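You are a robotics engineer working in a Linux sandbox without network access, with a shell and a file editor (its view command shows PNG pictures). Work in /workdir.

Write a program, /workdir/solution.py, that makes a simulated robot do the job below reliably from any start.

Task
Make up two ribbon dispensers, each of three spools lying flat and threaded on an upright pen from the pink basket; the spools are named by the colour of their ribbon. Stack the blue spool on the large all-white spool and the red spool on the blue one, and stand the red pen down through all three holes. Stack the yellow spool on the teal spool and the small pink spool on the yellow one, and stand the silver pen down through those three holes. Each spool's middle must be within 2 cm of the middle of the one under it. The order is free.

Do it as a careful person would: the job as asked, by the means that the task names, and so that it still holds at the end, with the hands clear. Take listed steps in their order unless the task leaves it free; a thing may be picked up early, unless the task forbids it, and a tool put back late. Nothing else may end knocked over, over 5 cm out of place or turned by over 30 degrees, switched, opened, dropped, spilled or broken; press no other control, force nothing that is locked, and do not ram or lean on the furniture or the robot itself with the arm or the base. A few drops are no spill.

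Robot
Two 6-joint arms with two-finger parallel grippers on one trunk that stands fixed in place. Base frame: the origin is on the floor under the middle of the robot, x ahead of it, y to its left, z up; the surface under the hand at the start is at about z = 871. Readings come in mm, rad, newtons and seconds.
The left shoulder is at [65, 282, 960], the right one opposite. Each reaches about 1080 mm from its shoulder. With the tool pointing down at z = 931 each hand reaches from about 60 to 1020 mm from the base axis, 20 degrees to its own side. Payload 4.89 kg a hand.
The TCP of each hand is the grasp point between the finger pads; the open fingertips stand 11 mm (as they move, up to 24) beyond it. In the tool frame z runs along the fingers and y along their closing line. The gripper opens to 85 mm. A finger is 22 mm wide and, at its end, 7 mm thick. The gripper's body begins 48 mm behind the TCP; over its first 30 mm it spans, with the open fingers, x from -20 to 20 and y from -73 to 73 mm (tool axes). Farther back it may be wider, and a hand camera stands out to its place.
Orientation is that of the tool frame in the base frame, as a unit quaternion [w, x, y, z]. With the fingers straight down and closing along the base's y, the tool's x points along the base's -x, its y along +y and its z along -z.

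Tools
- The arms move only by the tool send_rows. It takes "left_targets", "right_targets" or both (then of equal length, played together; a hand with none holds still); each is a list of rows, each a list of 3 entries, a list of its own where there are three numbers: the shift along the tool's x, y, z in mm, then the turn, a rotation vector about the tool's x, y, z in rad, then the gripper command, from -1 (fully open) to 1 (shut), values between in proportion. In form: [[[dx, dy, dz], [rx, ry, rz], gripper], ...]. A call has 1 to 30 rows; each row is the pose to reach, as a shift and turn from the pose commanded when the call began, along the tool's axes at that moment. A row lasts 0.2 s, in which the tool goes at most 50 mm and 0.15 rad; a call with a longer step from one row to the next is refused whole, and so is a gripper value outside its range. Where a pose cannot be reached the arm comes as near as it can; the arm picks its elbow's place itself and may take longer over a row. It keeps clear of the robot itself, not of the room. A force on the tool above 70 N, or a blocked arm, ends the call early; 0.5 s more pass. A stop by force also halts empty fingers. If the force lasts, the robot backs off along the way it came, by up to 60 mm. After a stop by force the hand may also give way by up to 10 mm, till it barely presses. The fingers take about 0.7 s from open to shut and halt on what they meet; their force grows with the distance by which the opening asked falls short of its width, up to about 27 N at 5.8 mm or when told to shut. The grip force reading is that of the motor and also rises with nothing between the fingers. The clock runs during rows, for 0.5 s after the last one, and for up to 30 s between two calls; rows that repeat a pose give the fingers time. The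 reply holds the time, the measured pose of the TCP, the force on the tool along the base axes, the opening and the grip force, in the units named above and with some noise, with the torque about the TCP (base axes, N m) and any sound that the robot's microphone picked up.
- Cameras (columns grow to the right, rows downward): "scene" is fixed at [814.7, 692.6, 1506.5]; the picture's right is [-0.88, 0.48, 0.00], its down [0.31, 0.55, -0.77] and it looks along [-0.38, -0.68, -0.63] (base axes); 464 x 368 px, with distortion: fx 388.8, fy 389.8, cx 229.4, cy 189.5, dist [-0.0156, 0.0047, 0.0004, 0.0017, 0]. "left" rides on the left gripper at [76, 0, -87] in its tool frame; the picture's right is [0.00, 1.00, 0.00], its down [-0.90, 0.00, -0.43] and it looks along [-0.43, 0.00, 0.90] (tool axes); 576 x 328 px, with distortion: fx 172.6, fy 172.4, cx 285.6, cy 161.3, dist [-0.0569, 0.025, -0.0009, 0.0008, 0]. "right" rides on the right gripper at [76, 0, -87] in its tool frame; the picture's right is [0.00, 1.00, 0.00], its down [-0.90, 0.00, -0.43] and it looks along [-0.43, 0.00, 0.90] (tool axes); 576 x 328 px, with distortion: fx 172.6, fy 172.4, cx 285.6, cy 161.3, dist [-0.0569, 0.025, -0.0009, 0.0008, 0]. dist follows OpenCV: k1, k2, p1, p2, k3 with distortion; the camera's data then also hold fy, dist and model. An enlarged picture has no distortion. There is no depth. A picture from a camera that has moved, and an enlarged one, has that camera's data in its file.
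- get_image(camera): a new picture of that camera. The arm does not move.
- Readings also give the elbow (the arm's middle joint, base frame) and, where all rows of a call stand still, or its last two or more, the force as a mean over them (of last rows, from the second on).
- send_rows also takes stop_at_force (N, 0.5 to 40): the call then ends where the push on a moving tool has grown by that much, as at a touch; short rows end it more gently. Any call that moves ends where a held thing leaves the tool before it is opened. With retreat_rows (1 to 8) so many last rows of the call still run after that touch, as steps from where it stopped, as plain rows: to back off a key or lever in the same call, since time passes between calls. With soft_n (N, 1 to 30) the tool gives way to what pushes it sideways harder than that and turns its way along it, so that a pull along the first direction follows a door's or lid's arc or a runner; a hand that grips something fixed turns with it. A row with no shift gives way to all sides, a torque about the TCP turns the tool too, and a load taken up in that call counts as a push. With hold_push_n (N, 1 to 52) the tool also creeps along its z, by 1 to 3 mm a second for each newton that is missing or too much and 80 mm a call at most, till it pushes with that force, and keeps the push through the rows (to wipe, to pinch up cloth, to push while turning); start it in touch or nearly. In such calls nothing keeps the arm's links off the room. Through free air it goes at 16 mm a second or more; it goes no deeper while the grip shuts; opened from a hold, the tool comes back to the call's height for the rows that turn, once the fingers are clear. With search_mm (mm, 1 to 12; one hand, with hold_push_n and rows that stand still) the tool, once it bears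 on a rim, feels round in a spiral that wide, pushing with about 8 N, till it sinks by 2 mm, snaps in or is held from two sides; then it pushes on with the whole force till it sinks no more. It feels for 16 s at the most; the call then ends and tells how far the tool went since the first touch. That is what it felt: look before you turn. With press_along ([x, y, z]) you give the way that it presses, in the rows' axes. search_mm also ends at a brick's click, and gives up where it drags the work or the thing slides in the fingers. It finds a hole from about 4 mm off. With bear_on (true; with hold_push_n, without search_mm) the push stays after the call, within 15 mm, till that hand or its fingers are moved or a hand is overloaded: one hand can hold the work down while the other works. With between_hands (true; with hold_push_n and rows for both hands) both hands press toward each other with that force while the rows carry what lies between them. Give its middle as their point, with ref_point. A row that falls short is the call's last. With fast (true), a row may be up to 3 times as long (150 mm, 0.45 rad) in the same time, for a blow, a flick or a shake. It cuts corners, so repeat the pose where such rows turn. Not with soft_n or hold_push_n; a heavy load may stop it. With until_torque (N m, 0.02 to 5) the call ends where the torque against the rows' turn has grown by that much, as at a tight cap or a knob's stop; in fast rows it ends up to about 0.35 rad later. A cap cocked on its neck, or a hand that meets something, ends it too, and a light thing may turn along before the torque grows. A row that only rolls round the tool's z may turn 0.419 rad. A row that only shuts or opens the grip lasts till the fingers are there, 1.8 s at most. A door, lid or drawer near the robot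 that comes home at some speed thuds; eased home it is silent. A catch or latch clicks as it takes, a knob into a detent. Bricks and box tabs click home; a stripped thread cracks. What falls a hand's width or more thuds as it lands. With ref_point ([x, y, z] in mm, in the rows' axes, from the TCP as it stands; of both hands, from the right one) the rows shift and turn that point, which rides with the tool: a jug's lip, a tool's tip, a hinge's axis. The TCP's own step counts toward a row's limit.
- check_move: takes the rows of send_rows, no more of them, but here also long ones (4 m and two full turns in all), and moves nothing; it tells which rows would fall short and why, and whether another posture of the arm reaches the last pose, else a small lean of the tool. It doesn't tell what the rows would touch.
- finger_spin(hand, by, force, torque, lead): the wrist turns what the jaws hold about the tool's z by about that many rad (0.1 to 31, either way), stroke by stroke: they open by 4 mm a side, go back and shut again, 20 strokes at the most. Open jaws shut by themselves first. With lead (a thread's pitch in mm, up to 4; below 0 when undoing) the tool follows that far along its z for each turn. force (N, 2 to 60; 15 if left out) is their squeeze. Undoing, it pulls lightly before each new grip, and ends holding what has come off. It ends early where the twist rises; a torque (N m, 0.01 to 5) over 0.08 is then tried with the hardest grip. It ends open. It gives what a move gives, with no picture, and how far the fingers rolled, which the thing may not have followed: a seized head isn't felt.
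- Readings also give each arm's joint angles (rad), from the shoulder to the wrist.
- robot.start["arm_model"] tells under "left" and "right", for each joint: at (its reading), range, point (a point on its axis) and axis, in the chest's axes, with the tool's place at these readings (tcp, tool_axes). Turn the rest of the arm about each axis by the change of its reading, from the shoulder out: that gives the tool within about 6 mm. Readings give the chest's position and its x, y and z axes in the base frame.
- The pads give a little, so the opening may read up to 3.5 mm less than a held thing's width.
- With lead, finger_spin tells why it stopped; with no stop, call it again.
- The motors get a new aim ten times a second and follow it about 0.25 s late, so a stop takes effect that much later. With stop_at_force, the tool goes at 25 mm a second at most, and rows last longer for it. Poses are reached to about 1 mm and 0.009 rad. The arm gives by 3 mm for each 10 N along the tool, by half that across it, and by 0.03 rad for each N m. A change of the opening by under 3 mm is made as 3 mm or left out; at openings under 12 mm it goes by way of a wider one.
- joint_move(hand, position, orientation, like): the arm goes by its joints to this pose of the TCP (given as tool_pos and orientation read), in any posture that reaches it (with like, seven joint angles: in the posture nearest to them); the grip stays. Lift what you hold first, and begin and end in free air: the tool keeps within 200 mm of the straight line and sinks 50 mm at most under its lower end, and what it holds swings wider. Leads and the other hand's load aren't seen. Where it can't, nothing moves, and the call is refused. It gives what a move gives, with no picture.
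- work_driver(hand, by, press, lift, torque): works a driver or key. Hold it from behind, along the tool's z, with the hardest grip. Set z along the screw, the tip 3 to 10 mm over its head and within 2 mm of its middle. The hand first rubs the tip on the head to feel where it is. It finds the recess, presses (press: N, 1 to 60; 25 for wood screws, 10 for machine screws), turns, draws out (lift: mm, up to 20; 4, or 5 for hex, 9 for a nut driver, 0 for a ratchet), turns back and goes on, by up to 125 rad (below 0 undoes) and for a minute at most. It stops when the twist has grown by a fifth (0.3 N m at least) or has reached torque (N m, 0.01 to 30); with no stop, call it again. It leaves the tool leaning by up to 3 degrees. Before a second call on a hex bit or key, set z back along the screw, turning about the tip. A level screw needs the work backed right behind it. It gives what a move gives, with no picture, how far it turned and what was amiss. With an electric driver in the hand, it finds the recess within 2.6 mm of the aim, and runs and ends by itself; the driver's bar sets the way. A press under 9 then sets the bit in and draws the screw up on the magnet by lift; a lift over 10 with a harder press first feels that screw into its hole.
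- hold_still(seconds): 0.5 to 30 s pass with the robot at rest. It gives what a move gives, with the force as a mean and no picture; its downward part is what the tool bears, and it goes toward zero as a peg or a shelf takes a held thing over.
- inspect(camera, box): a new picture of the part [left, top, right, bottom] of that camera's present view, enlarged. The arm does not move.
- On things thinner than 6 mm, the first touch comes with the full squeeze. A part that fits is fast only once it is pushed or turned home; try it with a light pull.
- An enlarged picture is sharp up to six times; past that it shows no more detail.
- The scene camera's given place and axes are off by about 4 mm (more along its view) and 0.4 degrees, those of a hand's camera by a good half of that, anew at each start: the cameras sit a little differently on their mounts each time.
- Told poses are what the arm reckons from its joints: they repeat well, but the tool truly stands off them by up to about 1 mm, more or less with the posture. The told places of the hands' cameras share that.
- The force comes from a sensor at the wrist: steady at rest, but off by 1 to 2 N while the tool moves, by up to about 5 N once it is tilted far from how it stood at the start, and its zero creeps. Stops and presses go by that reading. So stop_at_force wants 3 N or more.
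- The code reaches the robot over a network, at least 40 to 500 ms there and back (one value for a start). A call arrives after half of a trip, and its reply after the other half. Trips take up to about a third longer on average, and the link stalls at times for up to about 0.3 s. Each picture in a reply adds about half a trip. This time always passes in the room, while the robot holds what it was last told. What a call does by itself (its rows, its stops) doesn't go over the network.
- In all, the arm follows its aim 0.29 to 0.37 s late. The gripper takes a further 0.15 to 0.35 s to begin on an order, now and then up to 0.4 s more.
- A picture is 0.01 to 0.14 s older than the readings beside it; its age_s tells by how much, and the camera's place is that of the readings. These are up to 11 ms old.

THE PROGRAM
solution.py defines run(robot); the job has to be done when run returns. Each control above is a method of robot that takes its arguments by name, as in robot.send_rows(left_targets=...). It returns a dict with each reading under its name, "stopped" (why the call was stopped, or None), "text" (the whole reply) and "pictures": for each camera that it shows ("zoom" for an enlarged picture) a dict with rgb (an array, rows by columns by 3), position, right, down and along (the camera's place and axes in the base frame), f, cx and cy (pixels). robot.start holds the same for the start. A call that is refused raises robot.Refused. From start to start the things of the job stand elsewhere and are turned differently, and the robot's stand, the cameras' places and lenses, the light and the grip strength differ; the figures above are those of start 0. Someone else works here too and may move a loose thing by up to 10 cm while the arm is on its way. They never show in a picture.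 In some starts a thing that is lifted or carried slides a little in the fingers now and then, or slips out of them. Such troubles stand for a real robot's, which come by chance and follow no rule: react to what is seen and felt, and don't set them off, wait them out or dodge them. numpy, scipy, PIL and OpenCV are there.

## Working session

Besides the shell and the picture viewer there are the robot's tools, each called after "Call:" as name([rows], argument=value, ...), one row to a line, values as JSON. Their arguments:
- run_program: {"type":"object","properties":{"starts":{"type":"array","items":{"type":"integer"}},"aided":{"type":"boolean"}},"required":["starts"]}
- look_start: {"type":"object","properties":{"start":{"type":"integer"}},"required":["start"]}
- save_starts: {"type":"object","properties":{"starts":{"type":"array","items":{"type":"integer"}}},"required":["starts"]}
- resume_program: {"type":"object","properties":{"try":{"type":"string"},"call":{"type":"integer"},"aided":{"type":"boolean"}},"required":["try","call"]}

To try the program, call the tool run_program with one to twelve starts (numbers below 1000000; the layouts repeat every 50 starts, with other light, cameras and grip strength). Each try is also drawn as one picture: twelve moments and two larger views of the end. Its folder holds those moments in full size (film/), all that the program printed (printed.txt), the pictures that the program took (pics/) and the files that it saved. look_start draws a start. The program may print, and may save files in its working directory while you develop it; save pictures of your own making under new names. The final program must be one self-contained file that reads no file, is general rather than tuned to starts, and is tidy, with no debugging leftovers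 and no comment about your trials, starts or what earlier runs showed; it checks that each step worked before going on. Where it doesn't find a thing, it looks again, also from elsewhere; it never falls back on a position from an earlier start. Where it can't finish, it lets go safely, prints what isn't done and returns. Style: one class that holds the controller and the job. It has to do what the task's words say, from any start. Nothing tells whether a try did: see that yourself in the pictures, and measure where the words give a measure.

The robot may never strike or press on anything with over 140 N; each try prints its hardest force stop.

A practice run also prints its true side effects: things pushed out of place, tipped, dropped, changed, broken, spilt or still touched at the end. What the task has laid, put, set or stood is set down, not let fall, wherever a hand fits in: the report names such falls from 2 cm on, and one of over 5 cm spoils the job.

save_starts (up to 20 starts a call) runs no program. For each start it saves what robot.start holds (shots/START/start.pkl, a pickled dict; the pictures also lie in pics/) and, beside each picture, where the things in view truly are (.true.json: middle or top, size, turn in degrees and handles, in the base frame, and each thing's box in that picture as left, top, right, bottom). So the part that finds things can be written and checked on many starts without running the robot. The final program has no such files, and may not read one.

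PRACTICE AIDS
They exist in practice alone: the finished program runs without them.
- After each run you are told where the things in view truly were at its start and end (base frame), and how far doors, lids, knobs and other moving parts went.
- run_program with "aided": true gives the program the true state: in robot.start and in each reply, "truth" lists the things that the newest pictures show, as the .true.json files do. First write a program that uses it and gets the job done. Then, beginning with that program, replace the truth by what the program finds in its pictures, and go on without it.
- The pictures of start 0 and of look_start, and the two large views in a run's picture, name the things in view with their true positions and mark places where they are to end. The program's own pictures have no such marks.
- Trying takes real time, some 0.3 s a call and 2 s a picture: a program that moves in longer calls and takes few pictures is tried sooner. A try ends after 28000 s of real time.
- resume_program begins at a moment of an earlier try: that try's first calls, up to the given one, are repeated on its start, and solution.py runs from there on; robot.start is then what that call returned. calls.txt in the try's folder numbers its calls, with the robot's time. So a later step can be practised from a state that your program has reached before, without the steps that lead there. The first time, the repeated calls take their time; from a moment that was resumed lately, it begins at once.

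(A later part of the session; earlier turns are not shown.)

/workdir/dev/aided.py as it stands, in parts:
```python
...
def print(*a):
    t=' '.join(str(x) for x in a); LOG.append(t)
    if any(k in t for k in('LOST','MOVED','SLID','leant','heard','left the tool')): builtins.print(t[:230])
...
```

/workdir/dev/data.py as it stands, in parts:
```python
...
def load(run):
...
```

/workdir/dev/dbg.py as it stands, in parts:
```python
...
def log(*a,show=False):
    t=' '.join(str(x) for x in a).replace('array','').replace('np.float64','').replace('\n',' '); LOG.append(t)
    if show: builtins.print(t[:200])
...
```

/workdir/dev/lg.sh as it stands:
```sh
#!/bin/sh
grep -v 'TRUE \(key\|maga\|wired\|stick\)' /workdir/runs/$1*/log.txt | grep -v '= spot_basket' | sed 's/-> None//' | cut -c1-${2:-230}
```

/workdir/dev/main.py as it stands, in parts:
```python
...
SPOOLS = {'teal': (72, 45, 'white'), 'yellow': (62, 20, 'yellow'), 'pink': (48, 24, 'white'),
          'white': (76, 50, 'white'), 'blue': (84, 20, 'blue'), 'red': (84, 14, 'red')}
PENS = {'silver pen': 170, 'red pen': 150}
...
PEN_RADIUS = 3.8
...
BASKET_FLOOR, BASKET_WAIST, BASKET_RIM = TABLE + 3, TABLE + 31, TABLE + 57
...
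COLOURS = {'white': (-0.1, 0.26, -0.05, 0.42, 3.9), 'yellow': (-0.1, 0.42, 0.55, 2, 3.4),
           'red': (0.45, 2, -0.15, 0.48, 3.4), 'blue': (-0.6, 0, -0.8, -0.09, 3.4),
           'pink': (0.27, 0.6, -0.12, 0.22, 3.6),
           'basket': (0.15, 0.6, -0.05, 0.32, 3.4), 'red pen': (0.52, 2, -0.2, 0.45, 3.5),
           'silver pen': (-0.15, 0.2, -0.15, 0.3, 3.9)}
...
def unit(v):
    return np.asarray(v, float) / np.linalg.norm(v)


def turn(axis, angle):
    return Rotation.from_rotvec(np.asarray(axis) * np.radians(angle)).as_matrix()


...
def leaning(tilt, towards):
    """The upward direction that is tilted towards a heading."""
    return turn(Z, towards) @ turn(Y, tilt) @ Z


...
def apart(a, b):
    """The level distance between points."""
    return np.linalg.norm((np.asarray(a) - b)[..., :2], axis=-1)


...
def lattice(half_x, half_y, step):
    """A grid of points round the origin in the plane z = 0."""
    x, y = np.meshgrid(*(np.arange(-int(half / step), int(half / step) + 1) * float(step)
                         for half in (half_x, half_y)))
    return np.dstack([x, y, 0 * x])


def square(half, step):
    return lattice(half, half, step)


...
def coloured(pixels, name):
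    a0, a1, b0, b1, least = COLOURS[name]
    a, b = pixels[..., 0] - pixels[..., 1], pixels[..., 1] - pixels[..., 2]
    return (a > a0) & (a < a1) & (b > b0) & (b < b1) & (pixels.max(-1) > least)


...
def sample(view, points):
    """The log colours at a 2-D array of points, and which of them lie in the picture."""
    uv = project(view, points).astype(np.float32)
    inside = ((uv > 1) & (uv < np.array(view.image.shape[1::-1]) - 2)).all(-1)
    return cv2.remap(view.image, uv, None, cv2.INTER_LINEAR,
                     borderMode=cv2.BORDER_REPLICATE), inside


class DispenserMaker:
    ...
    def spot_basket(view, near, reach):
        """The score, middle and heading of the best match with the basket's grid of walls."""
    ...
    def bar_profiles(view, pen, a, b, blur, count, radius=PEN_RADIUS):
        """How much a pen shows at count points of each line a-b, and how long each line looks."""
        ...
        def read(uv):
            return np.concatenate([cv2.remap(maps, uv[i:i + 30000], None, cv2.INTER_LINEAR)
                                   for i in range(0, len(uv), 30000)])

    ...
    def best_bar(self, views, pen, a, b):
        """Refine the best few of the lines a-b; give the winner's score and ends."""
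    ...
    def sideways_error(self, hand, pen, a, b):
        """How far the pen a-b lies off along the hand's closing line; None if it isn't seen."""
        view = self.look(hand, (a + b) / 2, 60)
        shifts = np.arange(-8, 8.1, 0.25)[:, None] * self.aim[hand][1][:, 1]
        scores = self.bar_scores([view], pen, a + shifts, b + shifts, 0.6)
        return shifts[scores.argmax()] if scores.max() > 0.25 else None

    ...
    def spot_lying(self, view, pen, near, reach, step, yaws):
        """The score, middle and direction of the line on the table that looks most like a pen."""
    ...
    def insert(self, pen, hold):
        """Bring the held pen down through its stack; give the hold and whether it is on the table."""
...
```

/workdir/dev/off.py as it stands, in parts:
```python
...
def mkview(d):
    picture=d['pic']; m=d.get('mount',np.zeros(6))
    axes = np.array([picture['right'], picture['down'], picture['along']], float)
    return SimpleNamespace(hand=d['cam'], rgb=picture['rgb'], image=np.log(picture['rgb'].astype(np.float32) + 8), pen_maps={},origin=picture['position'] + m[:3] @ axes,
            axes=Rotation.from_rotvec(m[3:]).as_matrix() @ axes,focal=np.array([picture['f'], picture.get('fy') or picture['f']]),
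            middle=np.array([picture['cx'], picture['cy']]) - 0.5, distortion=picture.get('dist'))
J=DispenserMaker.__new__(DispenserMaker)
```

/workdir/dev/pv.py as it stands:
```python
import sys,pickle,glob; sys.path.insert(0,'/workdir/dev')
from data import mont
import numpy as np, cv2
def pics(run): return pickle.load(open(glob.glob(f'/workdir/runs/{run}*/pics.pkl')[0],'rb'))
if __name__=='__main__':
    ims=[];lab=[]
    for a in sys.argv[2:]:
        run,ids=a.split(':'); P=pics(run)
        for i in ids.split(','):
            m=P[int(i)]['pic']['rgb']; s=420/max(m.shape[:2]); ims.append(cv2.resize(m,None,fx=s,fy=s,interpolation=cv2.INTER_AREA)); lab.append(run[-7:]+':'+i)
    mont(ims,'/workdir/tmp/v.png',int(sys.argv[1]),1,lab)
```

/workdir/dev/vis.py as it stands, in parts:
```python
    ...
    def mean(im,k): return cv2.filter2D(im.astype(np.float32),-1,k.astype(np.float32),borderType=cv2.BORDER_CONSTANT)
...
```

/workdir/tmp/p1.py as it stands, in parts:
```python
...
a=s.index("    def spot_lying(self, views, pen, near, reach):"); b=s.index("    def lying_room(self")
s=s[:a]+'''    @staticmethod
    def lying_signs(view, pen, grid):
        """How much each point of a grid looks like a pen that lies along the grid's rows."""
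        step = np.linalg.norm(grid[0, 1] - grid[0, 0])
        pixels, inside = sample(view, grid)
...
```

```bash
cd /workdir; cat > tmp/marg.py <<'E'
import glob,re,collections,numpy as np
D=collections.defaultdict(list)
for f in sorted(glob.glob('runs/01[0-9]_*/log.txt')):
    L=open(f).read().split('\n'); run=f.split('/')[1]
    ctx=[]
    for i,l in enumerate(L):
        m=re.match(r'(>+) (\w+)(.*)',l)
        if m: ctx=ctx[:len(m.group(1))-1]+[(m.group(2),m.group(3).strip())]
        m=re.match(r'\s+= best_bar (\w+ pen) -> \(\(?([\d.]+)',l)
        if m and ctx:
            nxt=L[i+1]
            D[(ctx[-1][0],m.group(1))].append((float(m.group(2)),run))
        m=re.match(r'\s+= spot_basket.*-> \(\w*\.?\w*\(?([\d.]+)',l)
        if m and ctx: D[('basket',ctx[-1][0])].append((float(m.group(1)),run))
        if re.match(r'\s+= sideways_error.*-> None',l): D[('sideways none',)].append((0,run))
for k,v in D.items():
    v.sort(); print(k,len(v),'median %.2f'%np.median([a for a,_ in v])); print('   ',[(round(a,2),r[:3]+r[9:]) for a,r in v[:16]])
E
dev/py tmp/marg.py; grep -h 'best_bar' runs/017_start118/log.txt | head -3;  grep -h 'spot_basket' runs/017_start118/log.txt | head -3
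```

```text
('basket', 'find_basket') 248 median 0.47
    [(0.24, '01479'), (0.26, '017122'), (0.28, '01050'), (0.28, '014102'), (0.28, '01116'), (0.29, '017119'), (0.29, '017123'), (0.29, '017118'), (0.29, '01473'), (0.3, '01478'), (0.3, '01366'), (0.3, '01368'), (0.31, '01369'), (0.32, '01254'), (0.32, '01475'), (0.32, '017120')]
('find_basket', 'silver pen') 59 median 0.76
    [(0.72, '01369'), (0.73, '014100'), (0.73, '017122'), (0.74, '01116'), (0.74, '01478'), (0.74, '01473'), (0.74, '01119'), (0.74, '01366'), (0.74, '017119'), (0.74, '01228'), (0.74, '01258'), (0.74, '01118'), (0.75, '01123'), (0.75, '01368'), (0.75, '017123'), (0.75, '01122')]
('basket', 'find_in_basket') 1008 median 0.49
    [(0.23, '01479'), (0.25, '017123'), (0.25, '01050'), (0.25, '01252'), (0.25, '017123'), (0.26, '01252'), (0.26, '01252'), (0.27, '017118'), (0.27, '01252'), (0.27, '017123'), (0.27, '01252'), (0.27, '01252'), (0.27, '01050'), (0.27, '01252'), (0.27, '01252'), (0.27, '017118')]
('find_in_basket', 'silver pen') 191 median 0.23
    [(0.1, '01258'), (0.1, '01369'), (0.14, '01369'), (0.14, '01252'), (0.14, '01252'), (0.14, '01252'), (0.14, '01252'), (0.14, '01369'), (0.15, '01369'), (0.15, '01252'), (0.15, '01258'), (0.15, '01252'), (0.15, '01252'), (0.15, '01258'), (0.15, '01252'), (0.15, '01252')]
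('sight_pen', 'silver pen') 53 median 0.78
    [(0.66, '01229'), (0.68, '01258'), (0.72, '01228'), (0.74, '017116'), (0.75, '01115'), (0.75, '01366'), (0.76, '01471'), (0.76, '017123'), (0.77, '01360'), (0.77, '01368'), (0.77, '017127'), (0.77, '014100'), (0.77, '01118'), (0.77, '01225'), (0.77, '017125'), (0.77, '01123')]
('check', 'silver pen') 92 median 0.61
    [(0.09, '01258'), (0.09, '01255'), (0.18, '01254'), (0.54, '01362'), (0.55, '01362'), (0.55, '017118'), (0.55, '017119'), (0.55, '01118'), (0.57, '01115'), (0.57, '017119'), (0.58, '017118'), (0.58, '017125'), (0.58, '01115'), (0.58, '01119'), (0.58, '01257'), (0.59, '01477')]
('find_in_basket', 'red pen') 145 median 0.76
    [(0.08, '01226'), (0.08, '01226'), (0.08, '01255'), (0.08, '01226'), (0.08, '01226'), (0.08, '01226'), (0.08, '01226'), (0.08, '01226'), (0.08, '01226'), (0.09, '01226'), (0.09, '01255'), (0.09, '01226'), (0.62, '01253'), (0.62, '01050'), (0.64, '01256'), (0.65, '01364')]
('sight_pen', 'red pen') 58 median 0.87
    [(0.81, '017118'), (0.82, '017126'), (0.83, '01364'), (0.83, '01115'), (0.84, '01364'), (0.84, '01051'), (0.84, '017119'), (0.84, '017125'), (0.85, '01122'), (0.85, '017127'), (0.85, '01361'), (0.85, '01473'), (0.86, '01124'), (0.86, '017121'), (0.86, '01121'), (0.86, '01370')]
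('check', 'red pen') 62 median 0.67
    [(0.11, '01364'), (0.13, '01228'), (0.13, '01254'), (0.13, '01257'), (0.13, '01229'), (0.14, '01370'), (0.24, '01369'), (0.59, '017118'), (0.6, '01370'), (0.6, '01115'), (0.61, '01050'), (0.61, '01124'), (0.62, '014102'), (0.63, '01122'), (0.63, '017124'), (0.63, '01477')]
('find_lying', 'red pen') 101 median 0.97
    [(0.11, '01228'), (0.24, '01228'), (0.25, '01228'), (0.5, '01228'), (0.52, '01228'), (0.59, '01228'), (0.61, '01254'), (0.62, '01226'), (0.63, '01257'), (0.66, '01226'), (0.68, '01226'), (0.68, '01226'), (0.7, '01254'), (0.7, '01254'), (0.71, '01254'), (0.71, '01254')]
('find_lying', 'silver pen') 350 median 0.48
    [(0.12, '01256'), (0.12, '01255'), (0.13, '01255'), (0.14, '01255'), (0.14, '01255'), (0.14, '01255'), (0.15, '01254'), (0.16, '01255'), (0.16, '01255'), (0.17, '01256'), (0.19, '01252'), (0.19, '01252'), (0.19, '01258'), (0.19, '01255'), (0.22, '01256'), (0.24, '01252')]
('sideways none',) 45 median 0.00
    [(0, '01226'), (0, '01226'), (0, '01227'), (0, '01227'), (0, '01229'), (0, '01229'), (0, '01229'), (0, '01229'), (0, '01229'), (0, '01229'), (0, '01252'), (0, '01252'), (0, '01252'), (0, '01252'), (0, '01252'), (0, '01255')]
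('find_basket', 'red pen') 3 median 0.79
    [(0.78, '01479'), (0.79, '014102'), (0.8, '014101')]
   = best_bar silver pen -> ((0.7496999253169581), ([ 673.69, -288.28,  929.29]), ([ 700.69, -326.6 , 1024.97])) 
   = best_bar silver pen -> ((0.4010027842452401), ([ 657.28, -265.68,  927.04]), ([ 648.42, -230.4 , 1023.61])) 
   = best_bar silver pen -> ((0.7738211808011899), ([ 796.44,  199.16, 1002.  ]), ([ 795.94,  198.79, 1105.24])) 
   = spot_basket [ 690. -260.  928.] 170 -> (np.float32(0.39817983), ([ 643.5, -242. ,  926. ]), -3) 
   = spot_basket [ 643.5 -242.   926. ] 40 -> (np.float32(0.43350145), ([ 645. , -240.5,  926. ]), -3) 
   = spot_basket [ 643.5 -242.   926. ] 40 -> (np.float32(0.474965), ([ 645., -242.,  926.]), -3) 
```

```bash
cd /workdir; cat > tmp/marg2.py <<'E'
import glob,re,collections,numpy as np
for f in sorted(glob.glob('runs/01[0-9]_*/log.txt')):
    L=open(f).read().split('\n'); run=f.split('/')[1]
    out=[];cur=None
    for i,l in enumerate(L):
        if re.match(r'>+ find_in_basket silver',l): cur=[]
        m=re.match(r'\s+= best_bar silver pen -> \(\(?([\d.]+)',l)
        if m and cur is not None: cur.append('%.2f'%float(m.group(1)))
        if cur is not None and re.match(r'\s+= find_in_basket',l):
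            m=re.search(r"'ERR', \((\[.*?\])\), '(tilt [\d.]+)', (\d+), '(az -?\d+)'",l)
            out.append('/'.join(cur)+(' '+' '.join(m.groups()) if m else ' NONE')); cur=None
    if len(out)>1: print(run,' | '.join(out[1:])[:250])
E
dev/py tmp/marg2.py
```

```text
010_start50 0.46 [-2.5 ,  0.81, -1.01] tilt 20.4 20 az 110
010_start51 0.52 [ 0.09, -1.2 , -1.02] tilt 20.4 20 az 103
011_start13 0.48 [ 0.31,  0.3 , -0.91] tilt 20.2 20 az 104
011_start14 0.53 [-1.5 ,  0.25, -0.73] tilt 19.8 20 az 102
011_start15 0.47 [-1.64, -1.73, -1.19] tilt 20.8 21 az 107
011_start16 0.49 [-1.  , -1.19, -0.82] tilt 20.0 20 az 104
011_start17 0.49 [-0.6 ,  0.56, -0.96] tilt 20.3 20 az 106
011_start18 0.52 [-0.04,  0.04, -0.98] tilt 20.3 20 az 102
011_start19 0.55 [ 0.66, -0.01, -0.81] tilt 20.0 20 az 102
011_start20 0.54 [-1.86, -0.77, -1.02] tilt 20.4 20 az 102
011_start21 0.54 [ 0.11, -1.22, -0.93] tilt 20.2 20 az 100
011_start22 0.54 [-0.91, -1.9 , -0.92] tilt 20.2 20 az 104
011_start23 0.50 [-0.7 , -2.99, -1.11] tilt 20.6 20 az 103
011_start24 0.57 [ 1.93, -0.14, -0.84] tilt 20.0 20 az 101
012_start25 0.49 [-0.  , -0.25, -0.91] tilt 20.2 20 az 103
012_start26 0.56 [ 0.94,  0.88, -0.97] tilt 20.3 20 az 103 | 0.16/0.23 NONE | 0.18/0.24 NONE | 0.17/0.23 NONE
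012_start27 0.56 [ 0.2 , -1.1 , -0.88] tilt 20.1 20 az 103 | 0.17/0.22 NONE
012_start28 0.54 [ 0.77, -1.81, -1.18] tilt 20.8 21 az 103 | 0.53 [ 2.37, -2.26, -1.37] tilt 28.3 28 az 135
012_start29 0.60 [ 0.42, -0.73, -0.79] tilt 19.9 20 az 98
012_start52 0.44 [-0.05,  0.91, -0.94] tilt 20.3 20 az 105 | 0.16/0.16 NONE | 0.17/0.15 NONE | 0.15/0.14 NONE | 0.17/0.19 NONE | 0.14/0.19 NONE | 0.14/0.18 NONE | 0.17/0.18 NONE | 0.15/0.19 NONE | 0.15/0.18 NONE | 0.16/0.19 NONE | 0.16/0.18 NONE | 0.16/0.17 NONE
012_start53 0.59 [-2.63, -0.34, -0.74] tilt 19.8 20 az 104
012_start54 0.48 [-1.3 ,  0.42, -0.93] tilt 20.2 20 az 106 | 0.21/0.22 NONE | 0.21/0.23 NONE
012_start55 0.55 [-1.38,  1.69, -0.87] tilt 20.1 20 az 105 | 0.16/0.26 NONE | 0.17/0.26 NONE | 0.16/0.26 NONE | 0.17/0.26 NONE | 0.16/0.26 NONE | 0.16/0.25 NONE | 0.17/0.25 NONE | 0.17/0.25 NONE | 0.18/0.26 NONE | 0.17/0.25 NONE | 0.16/0.26 NONE | 0.16/0.26 NONE
012_start56 0.60 [ 1.58, -0.31, -0.89] tilt 20.1 20 az 97 | 0.21/0.23 NONE | 0.19/0.23 NONE | 0.19/0.24 NONE | 0.20/0.23 NONE | 0.19/0.24 NONE | 0.19/0.24 NONE | 0.19/0.24 NONE | 0.18/0.23 NONE | 0.19/0.23 NONE | 0.19/0.23 NONE | 0.18/0.23 NONE | 0.20/0.23 NONE
012_start57 0.58 [ 0.6 , -1.15, -0.94] tilt 20.3 20 az 101 | 0.50 [ 0.59, -1.69, -1.12] tilt 27.9 28 az 134
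012_start58 0.46 [ 0.48, -1.91, -1.15] tilt 20.7 20 az 105 | 0.10/0.19 NONE | 0.15/0.20 NONE | 0.15/0.21 NONE
013_start59 0.54 [ 0.31, -0.58, -0.92] tilt 20.2 20 az 103 | 0.61 [ 0.47, -1.33, -0.7 ] tilt 23.8 24 az 94
013_start60 0.53 [ 0.37, -0.04, -0.96] tilt 20.3 20 az 106 | 0.70 [-0.99,  2.45, -1.58] tilt 25.4 25 az -79 | 0.58 [-0.06,  0.52, -1.42] tilt 25.1 25 az 98
013_start61 0.56 [-0.88, -1.73, -1.12] tilt 20.7 20 az 103
013_start62 0.59 [ 2.71,  1.33, -0.79] tilt 19.9 20 az 98 | 0.17/0.21 NONE
013_start63 0.55 [-1.78, -0.11, -0.84] tilt 20.0 20 az 105
013_start64 0.48 [ 1.11,  0.68, -0.64] tilt 19.6 20 az 101
013_start65 0.56 [ 1.17,  0.34, -0.88] tilt 20.1 20 az 102 | 0.18/0.22 NONE
013_start66 0.45 [-1.85, -0.82, -0.96] tilt 20.3 20 az 102 | 0.20/0.21 NONE
013_start67 0.55 [-2.31, -1.38, -1.03] tilt 20.5 20 az 103
013_start68 0.43 [ 2.6 , -3.35, -1.28] tilt 28.2 28 az 135
013_start69 0.44 [ 1.13, -1.9 , -0.9 ] tilt 20.2 20 az 98 | 0.14/0.17 NONE | 0.14/0.19 NONE | 0.15/0.18 NONE | 0.10/0.17 NONE
013_start70 0.48 [-1.53,  1.34, -0.87] tilt 20.1 20 az 104
014_start100 0.41 [-2.16, -1.83, -1.97] tilt 22.4 21 az 105
014_start71 0.56 [ 1.23, -0.56, -0.84] tilt 20.0 20 az 99
014_start72 0.53 [-2.  , -0.52, -0.72] tilt 19.8 20 az 102
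014_start73 0.47 [-0.15, -0.21, -0.97] tilt 20.3 20 az 104
014_start74 0.49 [ 1.05, -1.91, -1.38] tilt 21.2 20 az 105
014_start75 0.58 [-1.12,  1.42, -0.71] tilt 19.7 20 az 104
014_start76 0.60 [-0.43, -2.62, -1.15] tilt 20.7 20 az 103
014_start77 0.58 [ 1.65, -1.14, -0.84] tilt 20.0 20 az 100
014_start78 0.39/0.41 [-0.61, -2.02, -1.12] tilt 20.6 20 az 103
017_start116 0.48 [-1.1 , -0.14, -1.01] tilt 20.4 20 az 105
017_start117 0.57 [ 1.5 ,  0.47, -1.01] tilt 20.4 20 az 104
017_start118 0.40 [-0.27, -1.51, -1.12] tilt 20.6 20 az 104
017_start119 0.42 [-1.35, -1.24, -0.89] tilt 20.1 20 az 101
017_start120 0.57 [-1.08, -0.98, -1.18] tilt 20.8 20 az 102
017_start121 0.58 [-0.36, -1.96, -0.93] tilt 20.2 20 az 102
017_start122 0.55 [-1.36, -0.69, -0.94] tilt 20.3 20 az 102
017_start123 0.43 [ 1.41,  0.06, -1.42] tilt 21.3 21 az 103
017_start124 0.55 [-1.68,  0.24, -1.01] tilt 20.4 21 az 106
017_start125 0.56 [-0.9 , -0.07, -0.74] tilt 19.8 20 az 101
017_start126 0.53 [ 1.  ,  0.27, -0.77] tilt 19.9 20 az 100
017_start127 0.54 [ 0.67, -0.6 , -0.89] tilt 20.1 20 az 104
```

```bash
cd /workdir; for r in 017_start118 014_start78 017_start119 014_start100; do sh dev/lg.sh $r 150 | grep -n 'find_in_basket\| pic \|best_bar' | awk '/find_in_basket silver/{n++} n==2' | head -9; done; cat dev/off.py
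```

```text
251:> find_in_basket silver pen
253:#107 256.2 pic 32 right [221, 66, 348, 193]
256:#109 259.6 pic 33 right [221, 68, 348, 194]
258:#111 263.2 pic 34 right [224, 62, 354, 192]
259:   = best_bar silver pen -> ((0.4010027842452401), ([ 657.28, -265.68,  927.04]), ([ 648.42, -230.4 , 1023.61])) 
260:   = find_in_basket -> (([ 662.03, -284.57,  875.34]), ([-0.09,  0.34,  0.94])) ('ERR', ([-0.27, -1.51, -1.12]), 'tilt 20.6', 20, 'az 104')
264:#114 276.3 pic 35 left [228, 80, 346, 199]
277:#120 292.8 pic 36 left [211, 0, 360, 148]
282:#122 297.7 pic 37 right [219, 65, 350, 196]
324:> find_in_basket silver pen
326:#138 233.3 pic 42 right [222, 67, 349, 194]
329:#140 235.7 pic 43 right [222, 67, 349, 194]
331:#142 238.4 pic 44 right [222, 67, 349, 194]
332:   = best_bar silver pen -> ((0.39082167591860617), ([ 656.51, -365.94,  926.69]), ([ 648.48, -330.58, 1022.91])) 
334:#144 243.3 pic 45 right [222, 67, 349, 194]
336:#146 245.9 pic 46 right [222, 67, 349, 194]
338:#148 248.0 pic 47 right [222, 66, 349, 193]
339:   = best_bar silver pen -> ((0.41325016295033556), ([ 656.63, -365.72,  928.46]), ([ 648.29, -329.58, 1026.94])) 
241:> find_in_basket silver pen
243:#100 202.1 pic 28 right [221, 66, 348, 193]
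246:#102 205.1 pic 29 right [222, 67, 349, 194]
248:#104 208.2 pic 30 right [222, 67, 349, 194]
249:   = best_bar silver pen -> ((0.4186909218060967), ([ 653.46, -314.86,  928.43]), ([ 646.76, -279.27, 1027.16])) 
250:   = find_in_basket -> (([ 657.07, -334.01,  875.31]), ([-0.06,  0.34,  0.94])) ('ERR', ([-1.35, -1.24, -0.89]), 'tilt 20.1', 20, 'az 101')
254:#107 221.1 pic 31 left [226, 80, 345, 199]
267:#113 236.7 pic 32 left [210, 0, 360, 146]
272:#115 241.0 pic 33 right [219, 66, 350, 197]
319:> find_in_basket silver pen
321:#150 340.2 pic 50 right [222, 67, 348, 194]
324:#152 343.5 pic 51 right [221, 67, 348, 194]
326:#154 347.1 pic 52 right [221, 67, 349, 194]
327:   = best_bar silver pen -> ((0.41287772458921956), ([ 655.59, -315.13,  928.17]), ([ 645.41, -276.93, 1024.04])) 
328:   = find_in_basket -> (([ 661.19, -336.14,  875.45]), ([-0.1 ,  0.37,  0.92])) ('ERR', ([-2.16, -1.83, -1.97]), 'tilt 22.4', 21, 'az 105')
332:#157 360.1 pic 53 left [226, 81, 344, 199]
345:#163 376.6 pic 54 left [213, 4, 358, 150]
350:#165 381.2 pic 55 right [219, 65, 350, 196]
import sys,time; sys.path.insert(0,'/workdir/dev')
from pv import *
from main import *
import main
np.set_printoptions(precision=2,suppress=True,linewidth=200)
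def mkview(d):
    picture=d['pic']; m=d.get('mount',np.zeros(6))
    axes = np.array([picture['right'], picture['down'], picture['along']], float)
    return SimpleNamespace(hand=d['cam'], rgb=picture['rgb'], image=np.log(picture['rgb'].astype(np.float32) + 8), pen_maps={},origin=picture['position'] + m[:3] @ axes,
            axes=Rotation.from_rotvec(m[3:]).as_matrix() @ axes,focal=np.array([picture['f'], picture.get('fy') or picture['f']]),
            middle=np.array([picture['cx'], picture['cy']]) - 0.5, distortion=picture.get('dist'))
J=DispenserMaker.__new__(DispenserMaker)
```

```bash
cd /workdir; dev/py dev/pv.py 3 017_start118:32,33,34 014_start78:42,43,44 014_start78:45,46,47
```

```text
(no output)
```

View /workdir/tmp/v.png

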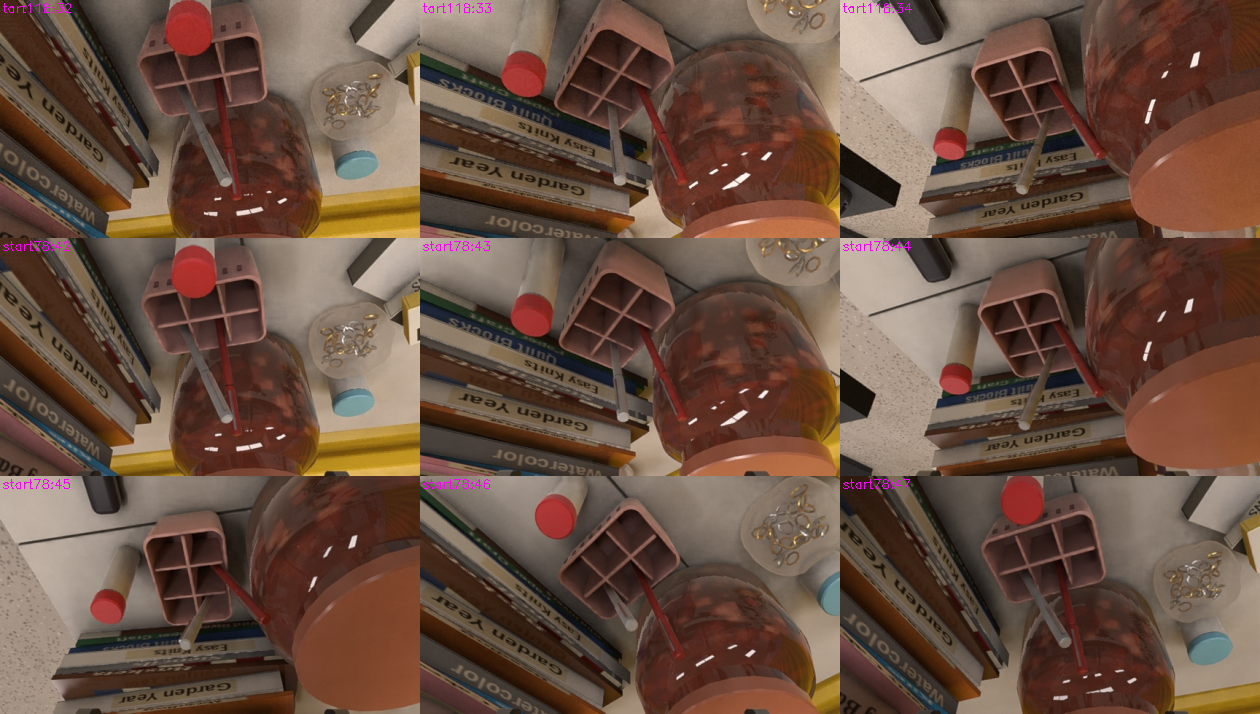

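```bash
cd /workdir; cat > tmp/bk.py <<'E'
import sys; sys.path.insert(0,'/workdir/dev')
from off import *
import re,os
sets=[]
for f in sorted(glob.glob('/workdir/runs/01[0-9]_*/log.txt')):
    L=open(f).read().split('\n'); run=f.split('/')[-2]; P=None
    cur=None; n=0
    for l in L:
        m=re.match(r'>+ find_in_basket (\w+ pen)',l)
        if m: cur=[]; pen=m.group(1); bs=[]
        if cur is None: continue
        m=re.match(r'#\d+ [\d.]+ pic (\d+)',l)
        if m: cur.append(int(m.group(1)))
        m=re.match(r'\s+= spot_basket.*-> \(np.float32\(([\d.]+)\), \((\[.*?\])\), (-?\d+)',l)
        if m: bs.append((float(m.group(1)),np.array(eval(m.group(2))),int(m.group(3))))
        m=re.match(r'\s+= best_bar \w+ pen -> \(\(?([\d.]+)',l)
        if m:
            P=P or pics(run); b=max(bs[-3:],key=lambda x:x[0])
            sets.append(dict(run=run,pen=pen,ids=cur[-3:],score=float(m.group(1)),basket=b[1:],P=[P[i] for i in cur[-3:]]))
        if re.match(r'\s+= find_in_basket',l): cur=None
# thin out the repeated absent cases
out=[];cnt={}
for s in sets:
    if s['score']<0.33:
        k=(s['run'],s['pen']); cnt[k]=cnt.get(k,0)+1
        if cnt[k]>2: continue
    out.append(s)
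print(len(sets),len(out)); pickle.dump(out,open('/workdir/tmp/bk.pkl','wb'))
print(out[0]['P'][0]['T'].get('silver pen'))
E
dev/py tmp/bk.py
```

```text
398 286
{'name': 'pen', 'centre': [681.0, -346.0, 952.0], 'size': [9.0, 8.0, 170.0], 'yaw': -98.0, 'tilt': 28, 'foot_top_z': [874.0, 1030.0]}
```

```bash
cd /workdir; cat > tmp/bk2.py <<'E'
import sys; sys.path.insert(0,'/workdir/dev')
from off import *
S=pickle.load(open('/workdir/tmp/bk.pkl','rb'))
def search(s,views):
    J.basket=s['basket']; pen=s['pen']
    cells = J.cells()[:, None, None]; spin = turn(Z, J.basket[1]).T
    rims = cells + (square(15, 3) @ spin).reshape(-1, 1, 3) + (BASKET_RIM - BASKET_WAIST) * Z
    feet = cells + (square(14.1, 2.8) @ spin).reshape(-1, 3) + (BASKET_FLOOR - BASKET_WAIST) * Z
    rims, feet = (v.reshape(-1, 3) for v in np.broadcast_arrays(rims, feet))
    ups = (rims - feet) / np.linalg.norm(rims - feet, axis=1, keepdims=True)
    return J.best_bar(views, pen, rims, feet + (PENS[pen] - 8) * ups)
if __name__=='__main__':
  for s in S:
    if s['pen']=='silver pen' and 0.33<s['score']<0.47:
        V=[mkview(d) for d in s['P']]; t=time.time(); sc,a,b=search(s,V)
        print(s['run'],'%.2f %.2f %.1fs'%(s['score'],sc,time.time()-t))
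        for v in V:
            px=sample(v,np.linspace(a,b,12)[None])[0][0]
            prof,sl=J.bar_profiles(v,'silver pen',a[None],b[None],0.4,24)
            print('    prof %.2f slender %.1f'%(prof.mean(),sl[0]),'a',np.percentile(px[:,0]-px[:,1],[15,50,85]),'b',np.percentile(px[:,1]-px[:,2],[15,50,85]),'l',np.percentile(px.max(1),[15,50,85]))
E
dev/py tmp/bk2.py
```

```text
010_start50 0.46 0.46 1.4s
    prof 0.67 slender 8.8 a [0.06 0.09 0.12] b [0.04 0.05 0.09] l [4.36 4.51 4.55]
    prof 0.38 slender 7.0 a [0.07 0.08 0.14] b [0.05 0.07 0.1 ] l [4.35 4.51 4.59]
    prof 0.33 slender 8.7 a [0.13 0.17 0.24] b [0.16 0.19 0.21] l [4.23 4.49 4.6 ]
011_start15 0.47 0.47 1.4s
    prof 0.54 slender 8.8 a [0.05 0.07 0.09] b [0.02 0.03 0.04] l [4.65 4.76 4.79]
    prof 0.47 slender 6.8 a [0.08 0.09 0.12] b [0.05 0.06 0.07] l [4.72 4.87 4.94]
    prof 0.36 slender 7.5 a [0.13 0.16 0.22] b [0.14 0.16 0.16] l [4.53 4.75 4.84]
012_start52 0.44 0.44 1.1s
    prof 0.63 slender 9.3 a [0.07 0.09 0.11] b [0.03 0.04 0.06] l [4.52 4.62 4.65]
    prof 0.48 slender 7.2 a [0.08 0.1  0.14] b [0.05 0.07 0.07] l [4.48 4.7  4.75]
    prof 0.24 slender 8.5 a [0.15 0.18 0.22] b [0.18 0.2  0.22] l [4.32 4.52 4.65]
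012_start58 0.46 0.46 1.1s
    prof 0.56 slender 9.3 a [0.04 0.06 0.09] b [0.03 0.04 0.06] l [4.45 4.54 4.61]
    prof 0.43 slender 7.1 a [0.08 0.08 0.11] b [0.06 0.07 0.08] l [4.63 4.77 4.81]
    prof 0.35 slender 8.1 a [0.12 0.14 0.18] b [0.13 0.15 0.16] l [4.37 4.63 4.72]
013_start66 0.45 0.45 1.1s
    prof 0.58 slender 9.1 a [0.03 0.04 0.05] b [0.02 0.03 0.04] l [4.34 4.47 4.5 ]
    prof 0.56 slender 7.0 a [0.05 0.06 0.12] b [0.06 0.07 0.08] l [4.44 4.62 4.66]
    prof 0.24 slender 8.1 a [0.14 0.16 0.2 ] b [0.2  0.23 0.26] l [4.13 4.38 4.51]
013_start68 0.43 0.43 1.0s
    prof 0.50 slender 5.3 a [0.06 0.08 0.12] b [0.05 0.07 0.08] l [4.51 4.67 4.72]
    prof 0.44 slender 5.7 a [0.12 0.13 0.18] b [0.15 0.17 0.19] l [4.64 4.87 4.96]
    prof 0.32 slender 9.9 a [0.15 0.16 0.19] b [0.2  0.26 0.29] l [4.57 4.75 4.85]
013_start69 0.44 0.44 1.0s
    prof 0.63 slender 9.4 a [0.06 0.09 0.11] b [0.07 0.09 0.12] l [4.65 4.8  4.9 ]
    prof 0.50 slender 7.2 a [0.08 0.1  0.14] b [0.1  0.12 0.14] l [4.57 4.86 4.95]
    prof 0.23 slender 7.9 a [0.15 0.17 0.24] b [0.2  0.21 0.28] l [4.36 4.67 4.77]
014_start100 0.41 0.41 1.3s
    prof 0.39 slender 8.9 a [0.05 0.07 0.12] b [0.01 0.02 0.05] l [4.49 4.66 4.79]
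    prof 0.57 slender 6.6 a [0.07 0.08 0.12] b [0.04 0.06 0.08] l [4.48 4.66 4.69]
    prof 0.27 slender 8.1 a [0.14 0.15 0.22] b [0.18 0.21 0.24] l [4.24 4.44 4.61]
014_start78 0.39 0.39 1.2s
    prof 0.59 slender 9.1 a [0.08 0.08 0.1 ] b [0.03 0.04 0.05] l [4.48 4.63 4.68]
    prof 0.50 slender 6.9 a [0.1  0.11 0.15] b [0.05 0.08 0.09] l [4.45 4.67 4.75]
    prof 0.17 slender 8.0 a [0.18 0.19 0.27] b [0.18 0.2  0.23] l [4.27 4.51 4.64]
014_start78 0.41 0.41 0.9s
    prof 0.21 slender 5.1 a [0.18 0.2  0.25] b [0.18 0.2  0.22] l [4.32 4.56 4.66]
    prof 0.58 slender 3.8 a [0.12 0.18 0.32] b [0.04 0.07 0.1 ] l [4.51 4.57 4.61]
    prof 0.51 slender 7.2 a [0.07 0.08 0.11] b [0.03 0.04 0.04] l [4.45 4.56 4.59]
017_start118 0.40 0.40 1.0s
    prof 0.58 slender 9.0 a [0.08 0.1  0.12] b [0.03 0.06 0.07] l [4.46 4.57 4.68]
    prof 0.54 slender 6.9 a [0.11 0.13 0.15] b [0.07 0.08 0.11] l [4.54 4.71 4.8 ]
    prof 0.18 slender 7.9 a [0.18 0.22 0.27] b [0.21 0.23 0.25] l [4.3  4.53 4.64]
017_start119 0.42 0.42 1.1s
    prof 0.62 slender 9.3 a [0.09 0.12 0.14] b [0.08 0.09 0.12] l [4.83 4.94 5.1 ]
    prof 0.57 slender 7.1 a [0.12 0.12 0.17] b [0.12 0.13 0.14] l [4.66 4.86 4.95]
    prof 0.17 slender 8.0 a [0.19 0.2  0.24] b [0.21 0.24 0.29] l [4.4  4.58 4.75]
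017_start123 0.43 0.43 1.4s
    prof 0.62 slender 9.1 a [0.08 0.09 0.11] b [0.06 0.06 0.07] l [4.62 4.81 4.88]
    prof 0.42 slender 6.8 a [0.12 0.14 0.16] b [0.1  0.1  0.12] l [4.67 4.81 4.91]
    prof 0.26 slender 8.0 a [0.17 0.19 0.24] b [0.18 0.2  0.22] l [4.47 4.73 4.89]
```

```bash
cd /workdir; cat > tmp/bk3.py <<'E'
import sys; sys.path.insert(0,'/workdir/tmp')
from bk2 import *
var=eval(sys.argv[1]); main.COLOURS['silver pen']=var
pres=[];ab=[]
for s in S:
    if s['pen']!='silver pen': continue
    T=[d['T'].get('silver pen') for d in s['P']]; T=[t for t in T if t]
    present=s['score']>0.33
    if s['score']>0.62: continue
    V=[mkview(d) for d in s['P']]; sc,a,b=search(s,V)
    if present:
        up=unit(b-a); foot=a - up * (a[2] - BASKET_FLOOR - PEN_RADIUS * np.hypot(*up[:2])) / up[2]
        pres.append((round(sc,2),round(np.linalg.norm(foot+85*up-T[0]['centre']),1)))
    else: ab.append((round(sc,2),s['run'][-3:]))
pres.sort(); ab.sort(reverse=True)
print(var,'present',len(pres),[(float(a),float(b)) for a,b in pres[:8]],'median %.2f'%np.median([p[0] for p in pres]),'err mean %.1f max %.1f'%(np.mean([p[1] for p in pres]),max(p[1] for p in pres)))
print('   absent',len(ab),[(float(a),b) for a,b in ab[:8]])
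E
export OMP_NUM_THREADS=1; (dev/py tmp/bk3.py "(-0.15,0.2,-0.15,0.3,3.9)"; dev/py tmp/bk3.py "(-0.15,0.26,-0.15,0.34,3.9)") > tmp/o1 & (dev/py tmp/bk3.py "(-0.15,0.3,-0.15,0.38,3.8)"; dev/py tmp/bk3.py "(-0.15,0.36,-0.15,0.42,3.8)") > tmp/o2; wait; cat tmp/o1 tmp/o2
```

```text
(-0.15, 0.2, -0.15, 0.3, 3.9) present 64 [(0.39, 2.1), (0.4, 1.9), (0.41, 2.4), (0.41, 3.4), (0.42, 2.0), (0.43, 2.0), (0.43, 4.4), (0.44, 1.3)] median 0.54 err mean 2.0 max 4.4
   absent 22 [(0.26, 't55'), (0.23, 't56'), (0.23, 't26'), (0.22, 't65'), (0.22, 't54'), (0.22, 't27'), (0.21, 't66'), (0.21, 't62')]
(-0.15, 0.26, -0.15, 0.34, 3.9) present 64 [(0.46, 3.2), (0.48, 2.3), (0.48, 2.3), (0.49, 2.1), (0.49, 2.3), (0.49, 4.4), (0.5, 1.9), (0.5, 2.6)] median 0.56 err mean 2.0 max 4.4
   absent 22 [(0.28, 't55'), (0.26, 't52'), (0.26, 't27'), (0.24, 't69'), (0.24, 't66'), (0.24, 't65'), (0.24, 't56'), (0.24, 't54')]
(-0.15, 0.3, -0.15, 0.38, 3.8) present 64 [(0.48, 2.9), (0.49, 2.4), (0.51, 0.9), (0.51, 1.1), (0.51, 2.4), (0.51, 2.5), (0.52, 1.4), (0.52, 1.5)] median 0.56 err mean 2.0 max 4.6
   absent 22 [(0.27, 't52'), (0.26, 't62'), (0.26, 't27'), (0.26, 't26'), (0.25, 't56'), (0.25, 't54'), (0.24, 't69'), (0.24, 't66')]
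(-0.15, 0.36, -0.15, 0.42, 3.8) present 64 [(0.49, 2.4), (0.49, 2.8), (0.51, 0.9), (0.51, 2.6), (0.52, 1.0), (0.52, 1.5), (0.52, 1.5), (0.52, 2.5)] median 0.56 err mean 2.0 max 4.5
   absent 22 [(0.28, 't52'), (0.28, 't26'), (0.27, 't27'), (0.26, 't69'), (0.26, 't62'), (0.26, 't56'), (0.25, 't58'), (0.25, 't55')]
```

```bash
cd /workdir; cat > tmp/bk4.py <<'E'
import sys; sys.path.insert(0,'/workdir/dev')
from off import *
R=[]
for f in sorted(glob.glob('/workdir/runs/01[0-9]_*/pics.pkl')):
    run=f.split('/')[-2]; P=pickle.load(open(f,'rb'))
    d=[d for d in P if 'find_basket' in d['ctx']]
    if d: R.append((run,d[0]))
pickle.dump(R,open('/workdir/tmp/bk4.pkl','wb'))
out=[]
for run,d in R:
    v=mkview(d); near=np.array([690,-260,BASKET_RIM]); sc,c,yaw=J.spot_basket(v,near,170)
    g=lattice(34,49,1.5)@turn(Z,yaw).T+c; px=sample(v,g)[0].reshape(-1,3)
    a,b,l=px[:,0]-px[:,1],px[:,1]-px[:,2],px.max(1)
    # the best wrong match
    fs=max(J.spot_basket(v,c+o,35)[0] for o in ([110,0,0],[-110,0,0],[0,120,0],[0,-120,0],[110,110,0],[110,-110,0],[-110,-110,0]))
    out.append((sc,run,coloured(px,'basket').mean(),np.percentile(a,[5,50,95]),np.percentile(b,[5,50,95]),np.percentile(l,[5,50,95]),fs))
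out.sort(key=lambda o:o[0])
for o in out[:14]+out[-3:]: print('%.2f'%o[0],o[1],'%.2f'%o[2],*o[3:6],'false %.2f'%o[6])
print(len(out),max(o[6] for o in out))
E
dev/py tmp/bk4.py
```

```text
0.40 017_start118 0.90 [0.28 0.39 0.67] [0.04 0.11 0.25] [3.75 4.31 4.92] false 0.14
0.41 011_start16 0.90 [0.22 0.34 0.62] [0.   0.07 0.19] [3.57 4.08 4.75] false 0.10
0.41 013_start68 0.91 [0.23 0.34 0.58] [0.06 0.11 0.24] [3.95 4.47 5.08] false 0.10
0.43 012_start28 0.89 [0.15 0.26 0.42] [-0.05  0.02  0.12] [3.71 4.13 4.74] false 0.14
0.43 014_start100 0.92 [0.23 0.35 0.57] [0.03 0.08 0.18] [3.76 4.29 4.92] false 0.11
0.43 011_start18 0.92 [0.23 0.33 0.59] [-0.01  0.04  0.15] [3.85 4.41 5.03] false 0.13
0.44 014_start102 0.92 [0.22 0.34 0.55] [0.02 0.09 0.2 ] [3.71 4.13 4.74] false 0.11
0.44 017_start122 0.92 [0.24 0.35 0.56] [0.07 0.12 0.24] [3.96 4.31 4.99] false 0.12
0.45 014_start73 0.90 [0.22 0.33 0.62] [0.04 0.09 0.21] [3.67 4.19 4.81] false 0.11
0.45 014_start76 0.91 [0.19 0.31 0.55] [0.02 0.06 0.15] [3.95 4.33 4.99] false 0.15
0.45 017_start123 0.90 [0.27 0.4  0.66] [0.08 0.13 0.29] [3.89 4.38 5.  ] false 0.15
0.47 010_start50 0.91 [0.26 0.37 0.63] [0.06 0.11 0.24] [3.68 4.17 4.82] false 0.13
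0.47 013_start66 0.92 [0.24 0.34 0.55] [0.04 0.1  0.21] [3.65 4.16 4.75] false 0.12
0.48 011_start19 0.92 [0.24 0.35 0.55] [0.04 0.11 0.22] [3.64 4.15 4.75] false 0.10
0.62 012_start58 0.95 [0.25 0.36 0.45] [0.05 0.12 0.19] [3.82 4.17 4.7 ] false 0.15
0.64 011_start13 0.95 [0.25 0.35 0.44] [0.01 0.07 0.13] [4.05 4.4  4.96] false 0.17
0.64 014_start72 0.94 [0.24 0.34 0.42] [0.04 0.09 0.16] [3.95 4.3  4.86] false 0.18
62 0.19977638
```

```bash
cd /workdir; ls shots | tr '\n' ' '; ls shots/$(ls shots | head -1) shots/$(ls shots | head -1)/pics; df -h /workdir | tail -1; cat > tmp/col.py <<'E'
import sys; sys.path.insert(0,'/workdir/dev')
from off import *
rows=[]
for f in sorted(glob.glob('/workdir/runs/01[0-9]_*/pics.pkl')):
    run=f.split('/')[-2]; P=pickle.load(open(f,'rb'))
    if any(r[0][3:]==run[3:] for r in rows): continue
    P=[d for d in P if d['ctx'].startswith('survey')]
    rec={}
    for d in P:
        v=mkview(d)
        for n,(D,h,c) in SPOOLS.items():
            t=d['T'].get(n)
            if not t: continue
            top=np.array(t['centre'])+h/2*Z
            ring=np.array([[top+0.33*D*leaning(90,a) for a in range(0,360,10)]])
            px,ins=sample(v,ring)
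            if ins.all():
                m=np.median(px[0],0); rec.setdefault((d['cam'],n),[]).append([m[0]-m[1],m[1]-m[2],m.max()])
    rows.append((run,rec))
print(len(rows))
for cam in('left','right'):
  for n in SPOOLS:
    A=np.array([x for _,r in rows for x in r.get((cam,n),[])])
    print(cam,n,len(A),'min',A.min(0),'med',np.median(A,0),'max',A.max(0),'sd',A.std(0),COLOURS[SPOOLS[n][2]])
E
dev/py tmp/col.py
```

```text
0 1 10 11 12 13 14 15 16 17 18 19 2 20 21 22 23 24 25 26 27 28 29 3 4 5 6 7 8 9 shots/0:
pics
start.pkl

shots/0/pics:
000_left.json
000_left.png
000_left.true.json
000_right.json
000_right.png
000_right.true.json
000_scene.json
000_scene.png
000_scene.true.json
/dev/vda        252G  8.9G   73G  11% /
75
left teal 313 min [-0.02  0.04  5.  ] med [0.07 0.1  5.28] max [0.15 0.21 5.57] sd [0.03 0.03 0.13] (-0.1, 0.26, -0.05, 0.42, 3.9)
left yellow 313 min [0.1  0.67 4.91] med [0.2  0.9  5.22] max [0.29 1.13 5.57] sd [0.03 0.09 0.12] (-0.1, 0.42, 0.55, 2, 3.4)
left pink 248 min [-0.03 -0.    4.09] med [0.05 0.07 5.36] max [0.14 0.18 5.57] sd [0.03 0.03 0.17] (-0.1, 0.26, -0.05, 0.42, 3.9)
left white 313 min [-0.03  0.02  5.  ] med [0.06 0.09 5.27] max [0.15 0.2  5.57] sd [0.03 0.03 0.11] (-0.1, 0.26, -0.05, 0.42, 3.9)
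left blue 317 min [-0.33 -0.43  3.79] med [-0.22 -0.33  4.74] max [0.07 0.13 5.23] sd [0.05 0.07 0.21] (-0.6, 0, -0.8, -0.09, 3.4)
left red 262 min [ 0.55 -0.01  4.78] med [0.73 0.08 5.1 ] max [0.98 0.24 5.49] sd [0.09 0.05 0.13] (0.45, 2, -0.15, 0.48, 3.4)
right teal 225 min [-0.02  0.03  4.95] med [0.07 0.11 5.24] max [0.13 0.19 5.53] sd [0.03 0.03 0.13] (-0.1, 0.26, -0.05, 0.42, 3.9)
right yellow 225 min [0.09 0.57 4.87] med [0.19 0.96 5.24] max [0.27 1.13 5.53] sd [0.03 0.1  0.13] (-0.1, 0.42, 0.55, 2, 3.4)
right pink 188 min [-0.03  0.01  4.82] med [0.06 0.09 5.22] max [0.13 0.18 5.55] sd [0.03 0.03 0.15] (-0.1, 0.26, -0.05, 0.42, 3.9)
right white 225 min [-0.03  0.01  4.91] med [0.06 0.1  5.24] max [0.13 0.17 5.54] sd [0.03 0.03 0.13] (-0.1, 0.26, -0.05, 0.42, 3.9)
right blue 225 min [-0.33 -0.44  4.52] med [-0.23 -0.35  4.81] max [-0.14 -0.25  5.11] sd [0.03 0.03 0.13] (-0.6, 0, -0.8, -0.09, 3.4)
right red 191 min [ 0.49 -0.04  4.65] med [0.83 0.1  5.03] max [0.98 0.25 5.34] sd [0.12 0.06 0.14] (0.45, 2, -0.15, 0.48, 3.4)
```

```bash
cd /workdir; cat > tmp/ly.py <<'E'
import sys; sys.path.insert(0,'/workdir/dev')
from off import *
import re
VAR=[(-0.15,0.2,-0.15,0.3,3.9),(-0.15,0.3,-0.15,0.38,3.8)]
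for f in sorted(glob.glob('/workdir/runs/01[3]_*/log.txt')):
    L=open(f).read().split('\n'); run=f.split('/')[-2]; P=pics(run); last=[]; n=0
    bs=[l for l in L if '= spot_basket' in l][0]; m=re.match(r'\s+= spot_basket.*-> \(np.float32\(([\d.]+)\), \((\[.*?\])\), (-?\d+)',bs)
    J.basket=np.array(eval(m.group(2))),int(m.group(3))
    for l in L:
        m=re.match(r'#\d+ [\d.]+ pic (\d+)',l)
        if m: last.append(int(m.group(1)))
        m=re.match(r'\s+= spot_lying silver pen \[(.*?)\] 220 1.5 -> \(np.float32\(([\d.]+)',l)
        if m and n<5:
            n+=1
            near=np.array(m.group(1).split(),float); d=P[last[-1]]; o=[]
            for var in VAR:
                main.COLOURS['silver pen']=var
                sc,c,al=J.spot_lying(mkview(d),'silver pen',near,220,1.5,np.arange(0,180,1.5))
                t=d['T'].get('silver pen'); o.append('%.2f d=%s'%(sc,round(apart(c,t['centre'])) if t else '-'))
            print(run,m.group(2)[:4],o,flush=True)
E
timeout 560 dev/py tmp/ly.py
```

```text
013_start61 0.17 ['0.18 d=118', '0.18 d=118']
013_start61 0.15 ['0.15 d=212', '0.16 d=242']
013_start61 0.16 ['0.16 d=59', '0.16 d=59']
013_start61 0.16 ['0.17 d=177', '0.17 d=177']
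013_start61 0.20 ['0.20 d=18', '0.20 d=18']
013_start62 0.20 ['0.21 d=7', '0.21 d=7']
013_start62 0.30 ['0.30 d=15', '0.30 d=15']
013_start64 0.19 ['0.19 d=26', '0.19 d=26']
013_start64 0.32 ['0.32 d=143', '0.32 d=143']
013_start64 0.21 ['0.21 d=20', '0.21 d=20']
013_start64 0.20 ['0.20 d=22', '0.20 d=22']
013_start64 0.16 ['0.17 d=307', '0.17 d=307']
013_start65 0.20 ['0.21 d=63', '0.21 d=63']
013_start65 0.51 ['0.51 d=7', '0.51 d=7']
013_start66 0.29 ['0.29 d=37', '0.29 d=37']
013_start67 0.47 ['0.47 d=9', '0.47 d=9']
013_start67 0.54 ['0.55 d=21', '0.55 d=21']
013_start67 0.68 ['0.69 d=4', '0.69 d=4']
013_start67 0.79 ['0.80 d=8', '0.80 d=8']
013_start68 0.65 ['0.65 d=8', '0.65 d=8']
013_start68 0.67 ['0.67 d=4', '0.67 d=4']
013_start69 0.27 ['0.27 d=21', '0.27 d=21']
013_start69 0.24 ['0.25 d=26', '0.25 d=26']
013_start69 0.22 ['0.23 d=15', '0.23 d=15']
013_start69 0.23 ['0.23 d=16', '0.23 d=16']
013_start69 0.21 ['0.22 d=17', '0.22 d=17']
013_start70 0.14 ['0.14 d=15', '0.14 d=15']
013_start70 0.30 ['0.30 d=191', '0.31 d=191']
013_start70 0.16 ['0.17 d=54', '0.17 d=54']
013_start70 0.15 ['0.16 d=180', '0.16 d=180']
013_start70 0.15 ['0.16 d=44', '0.16 d=44']
```

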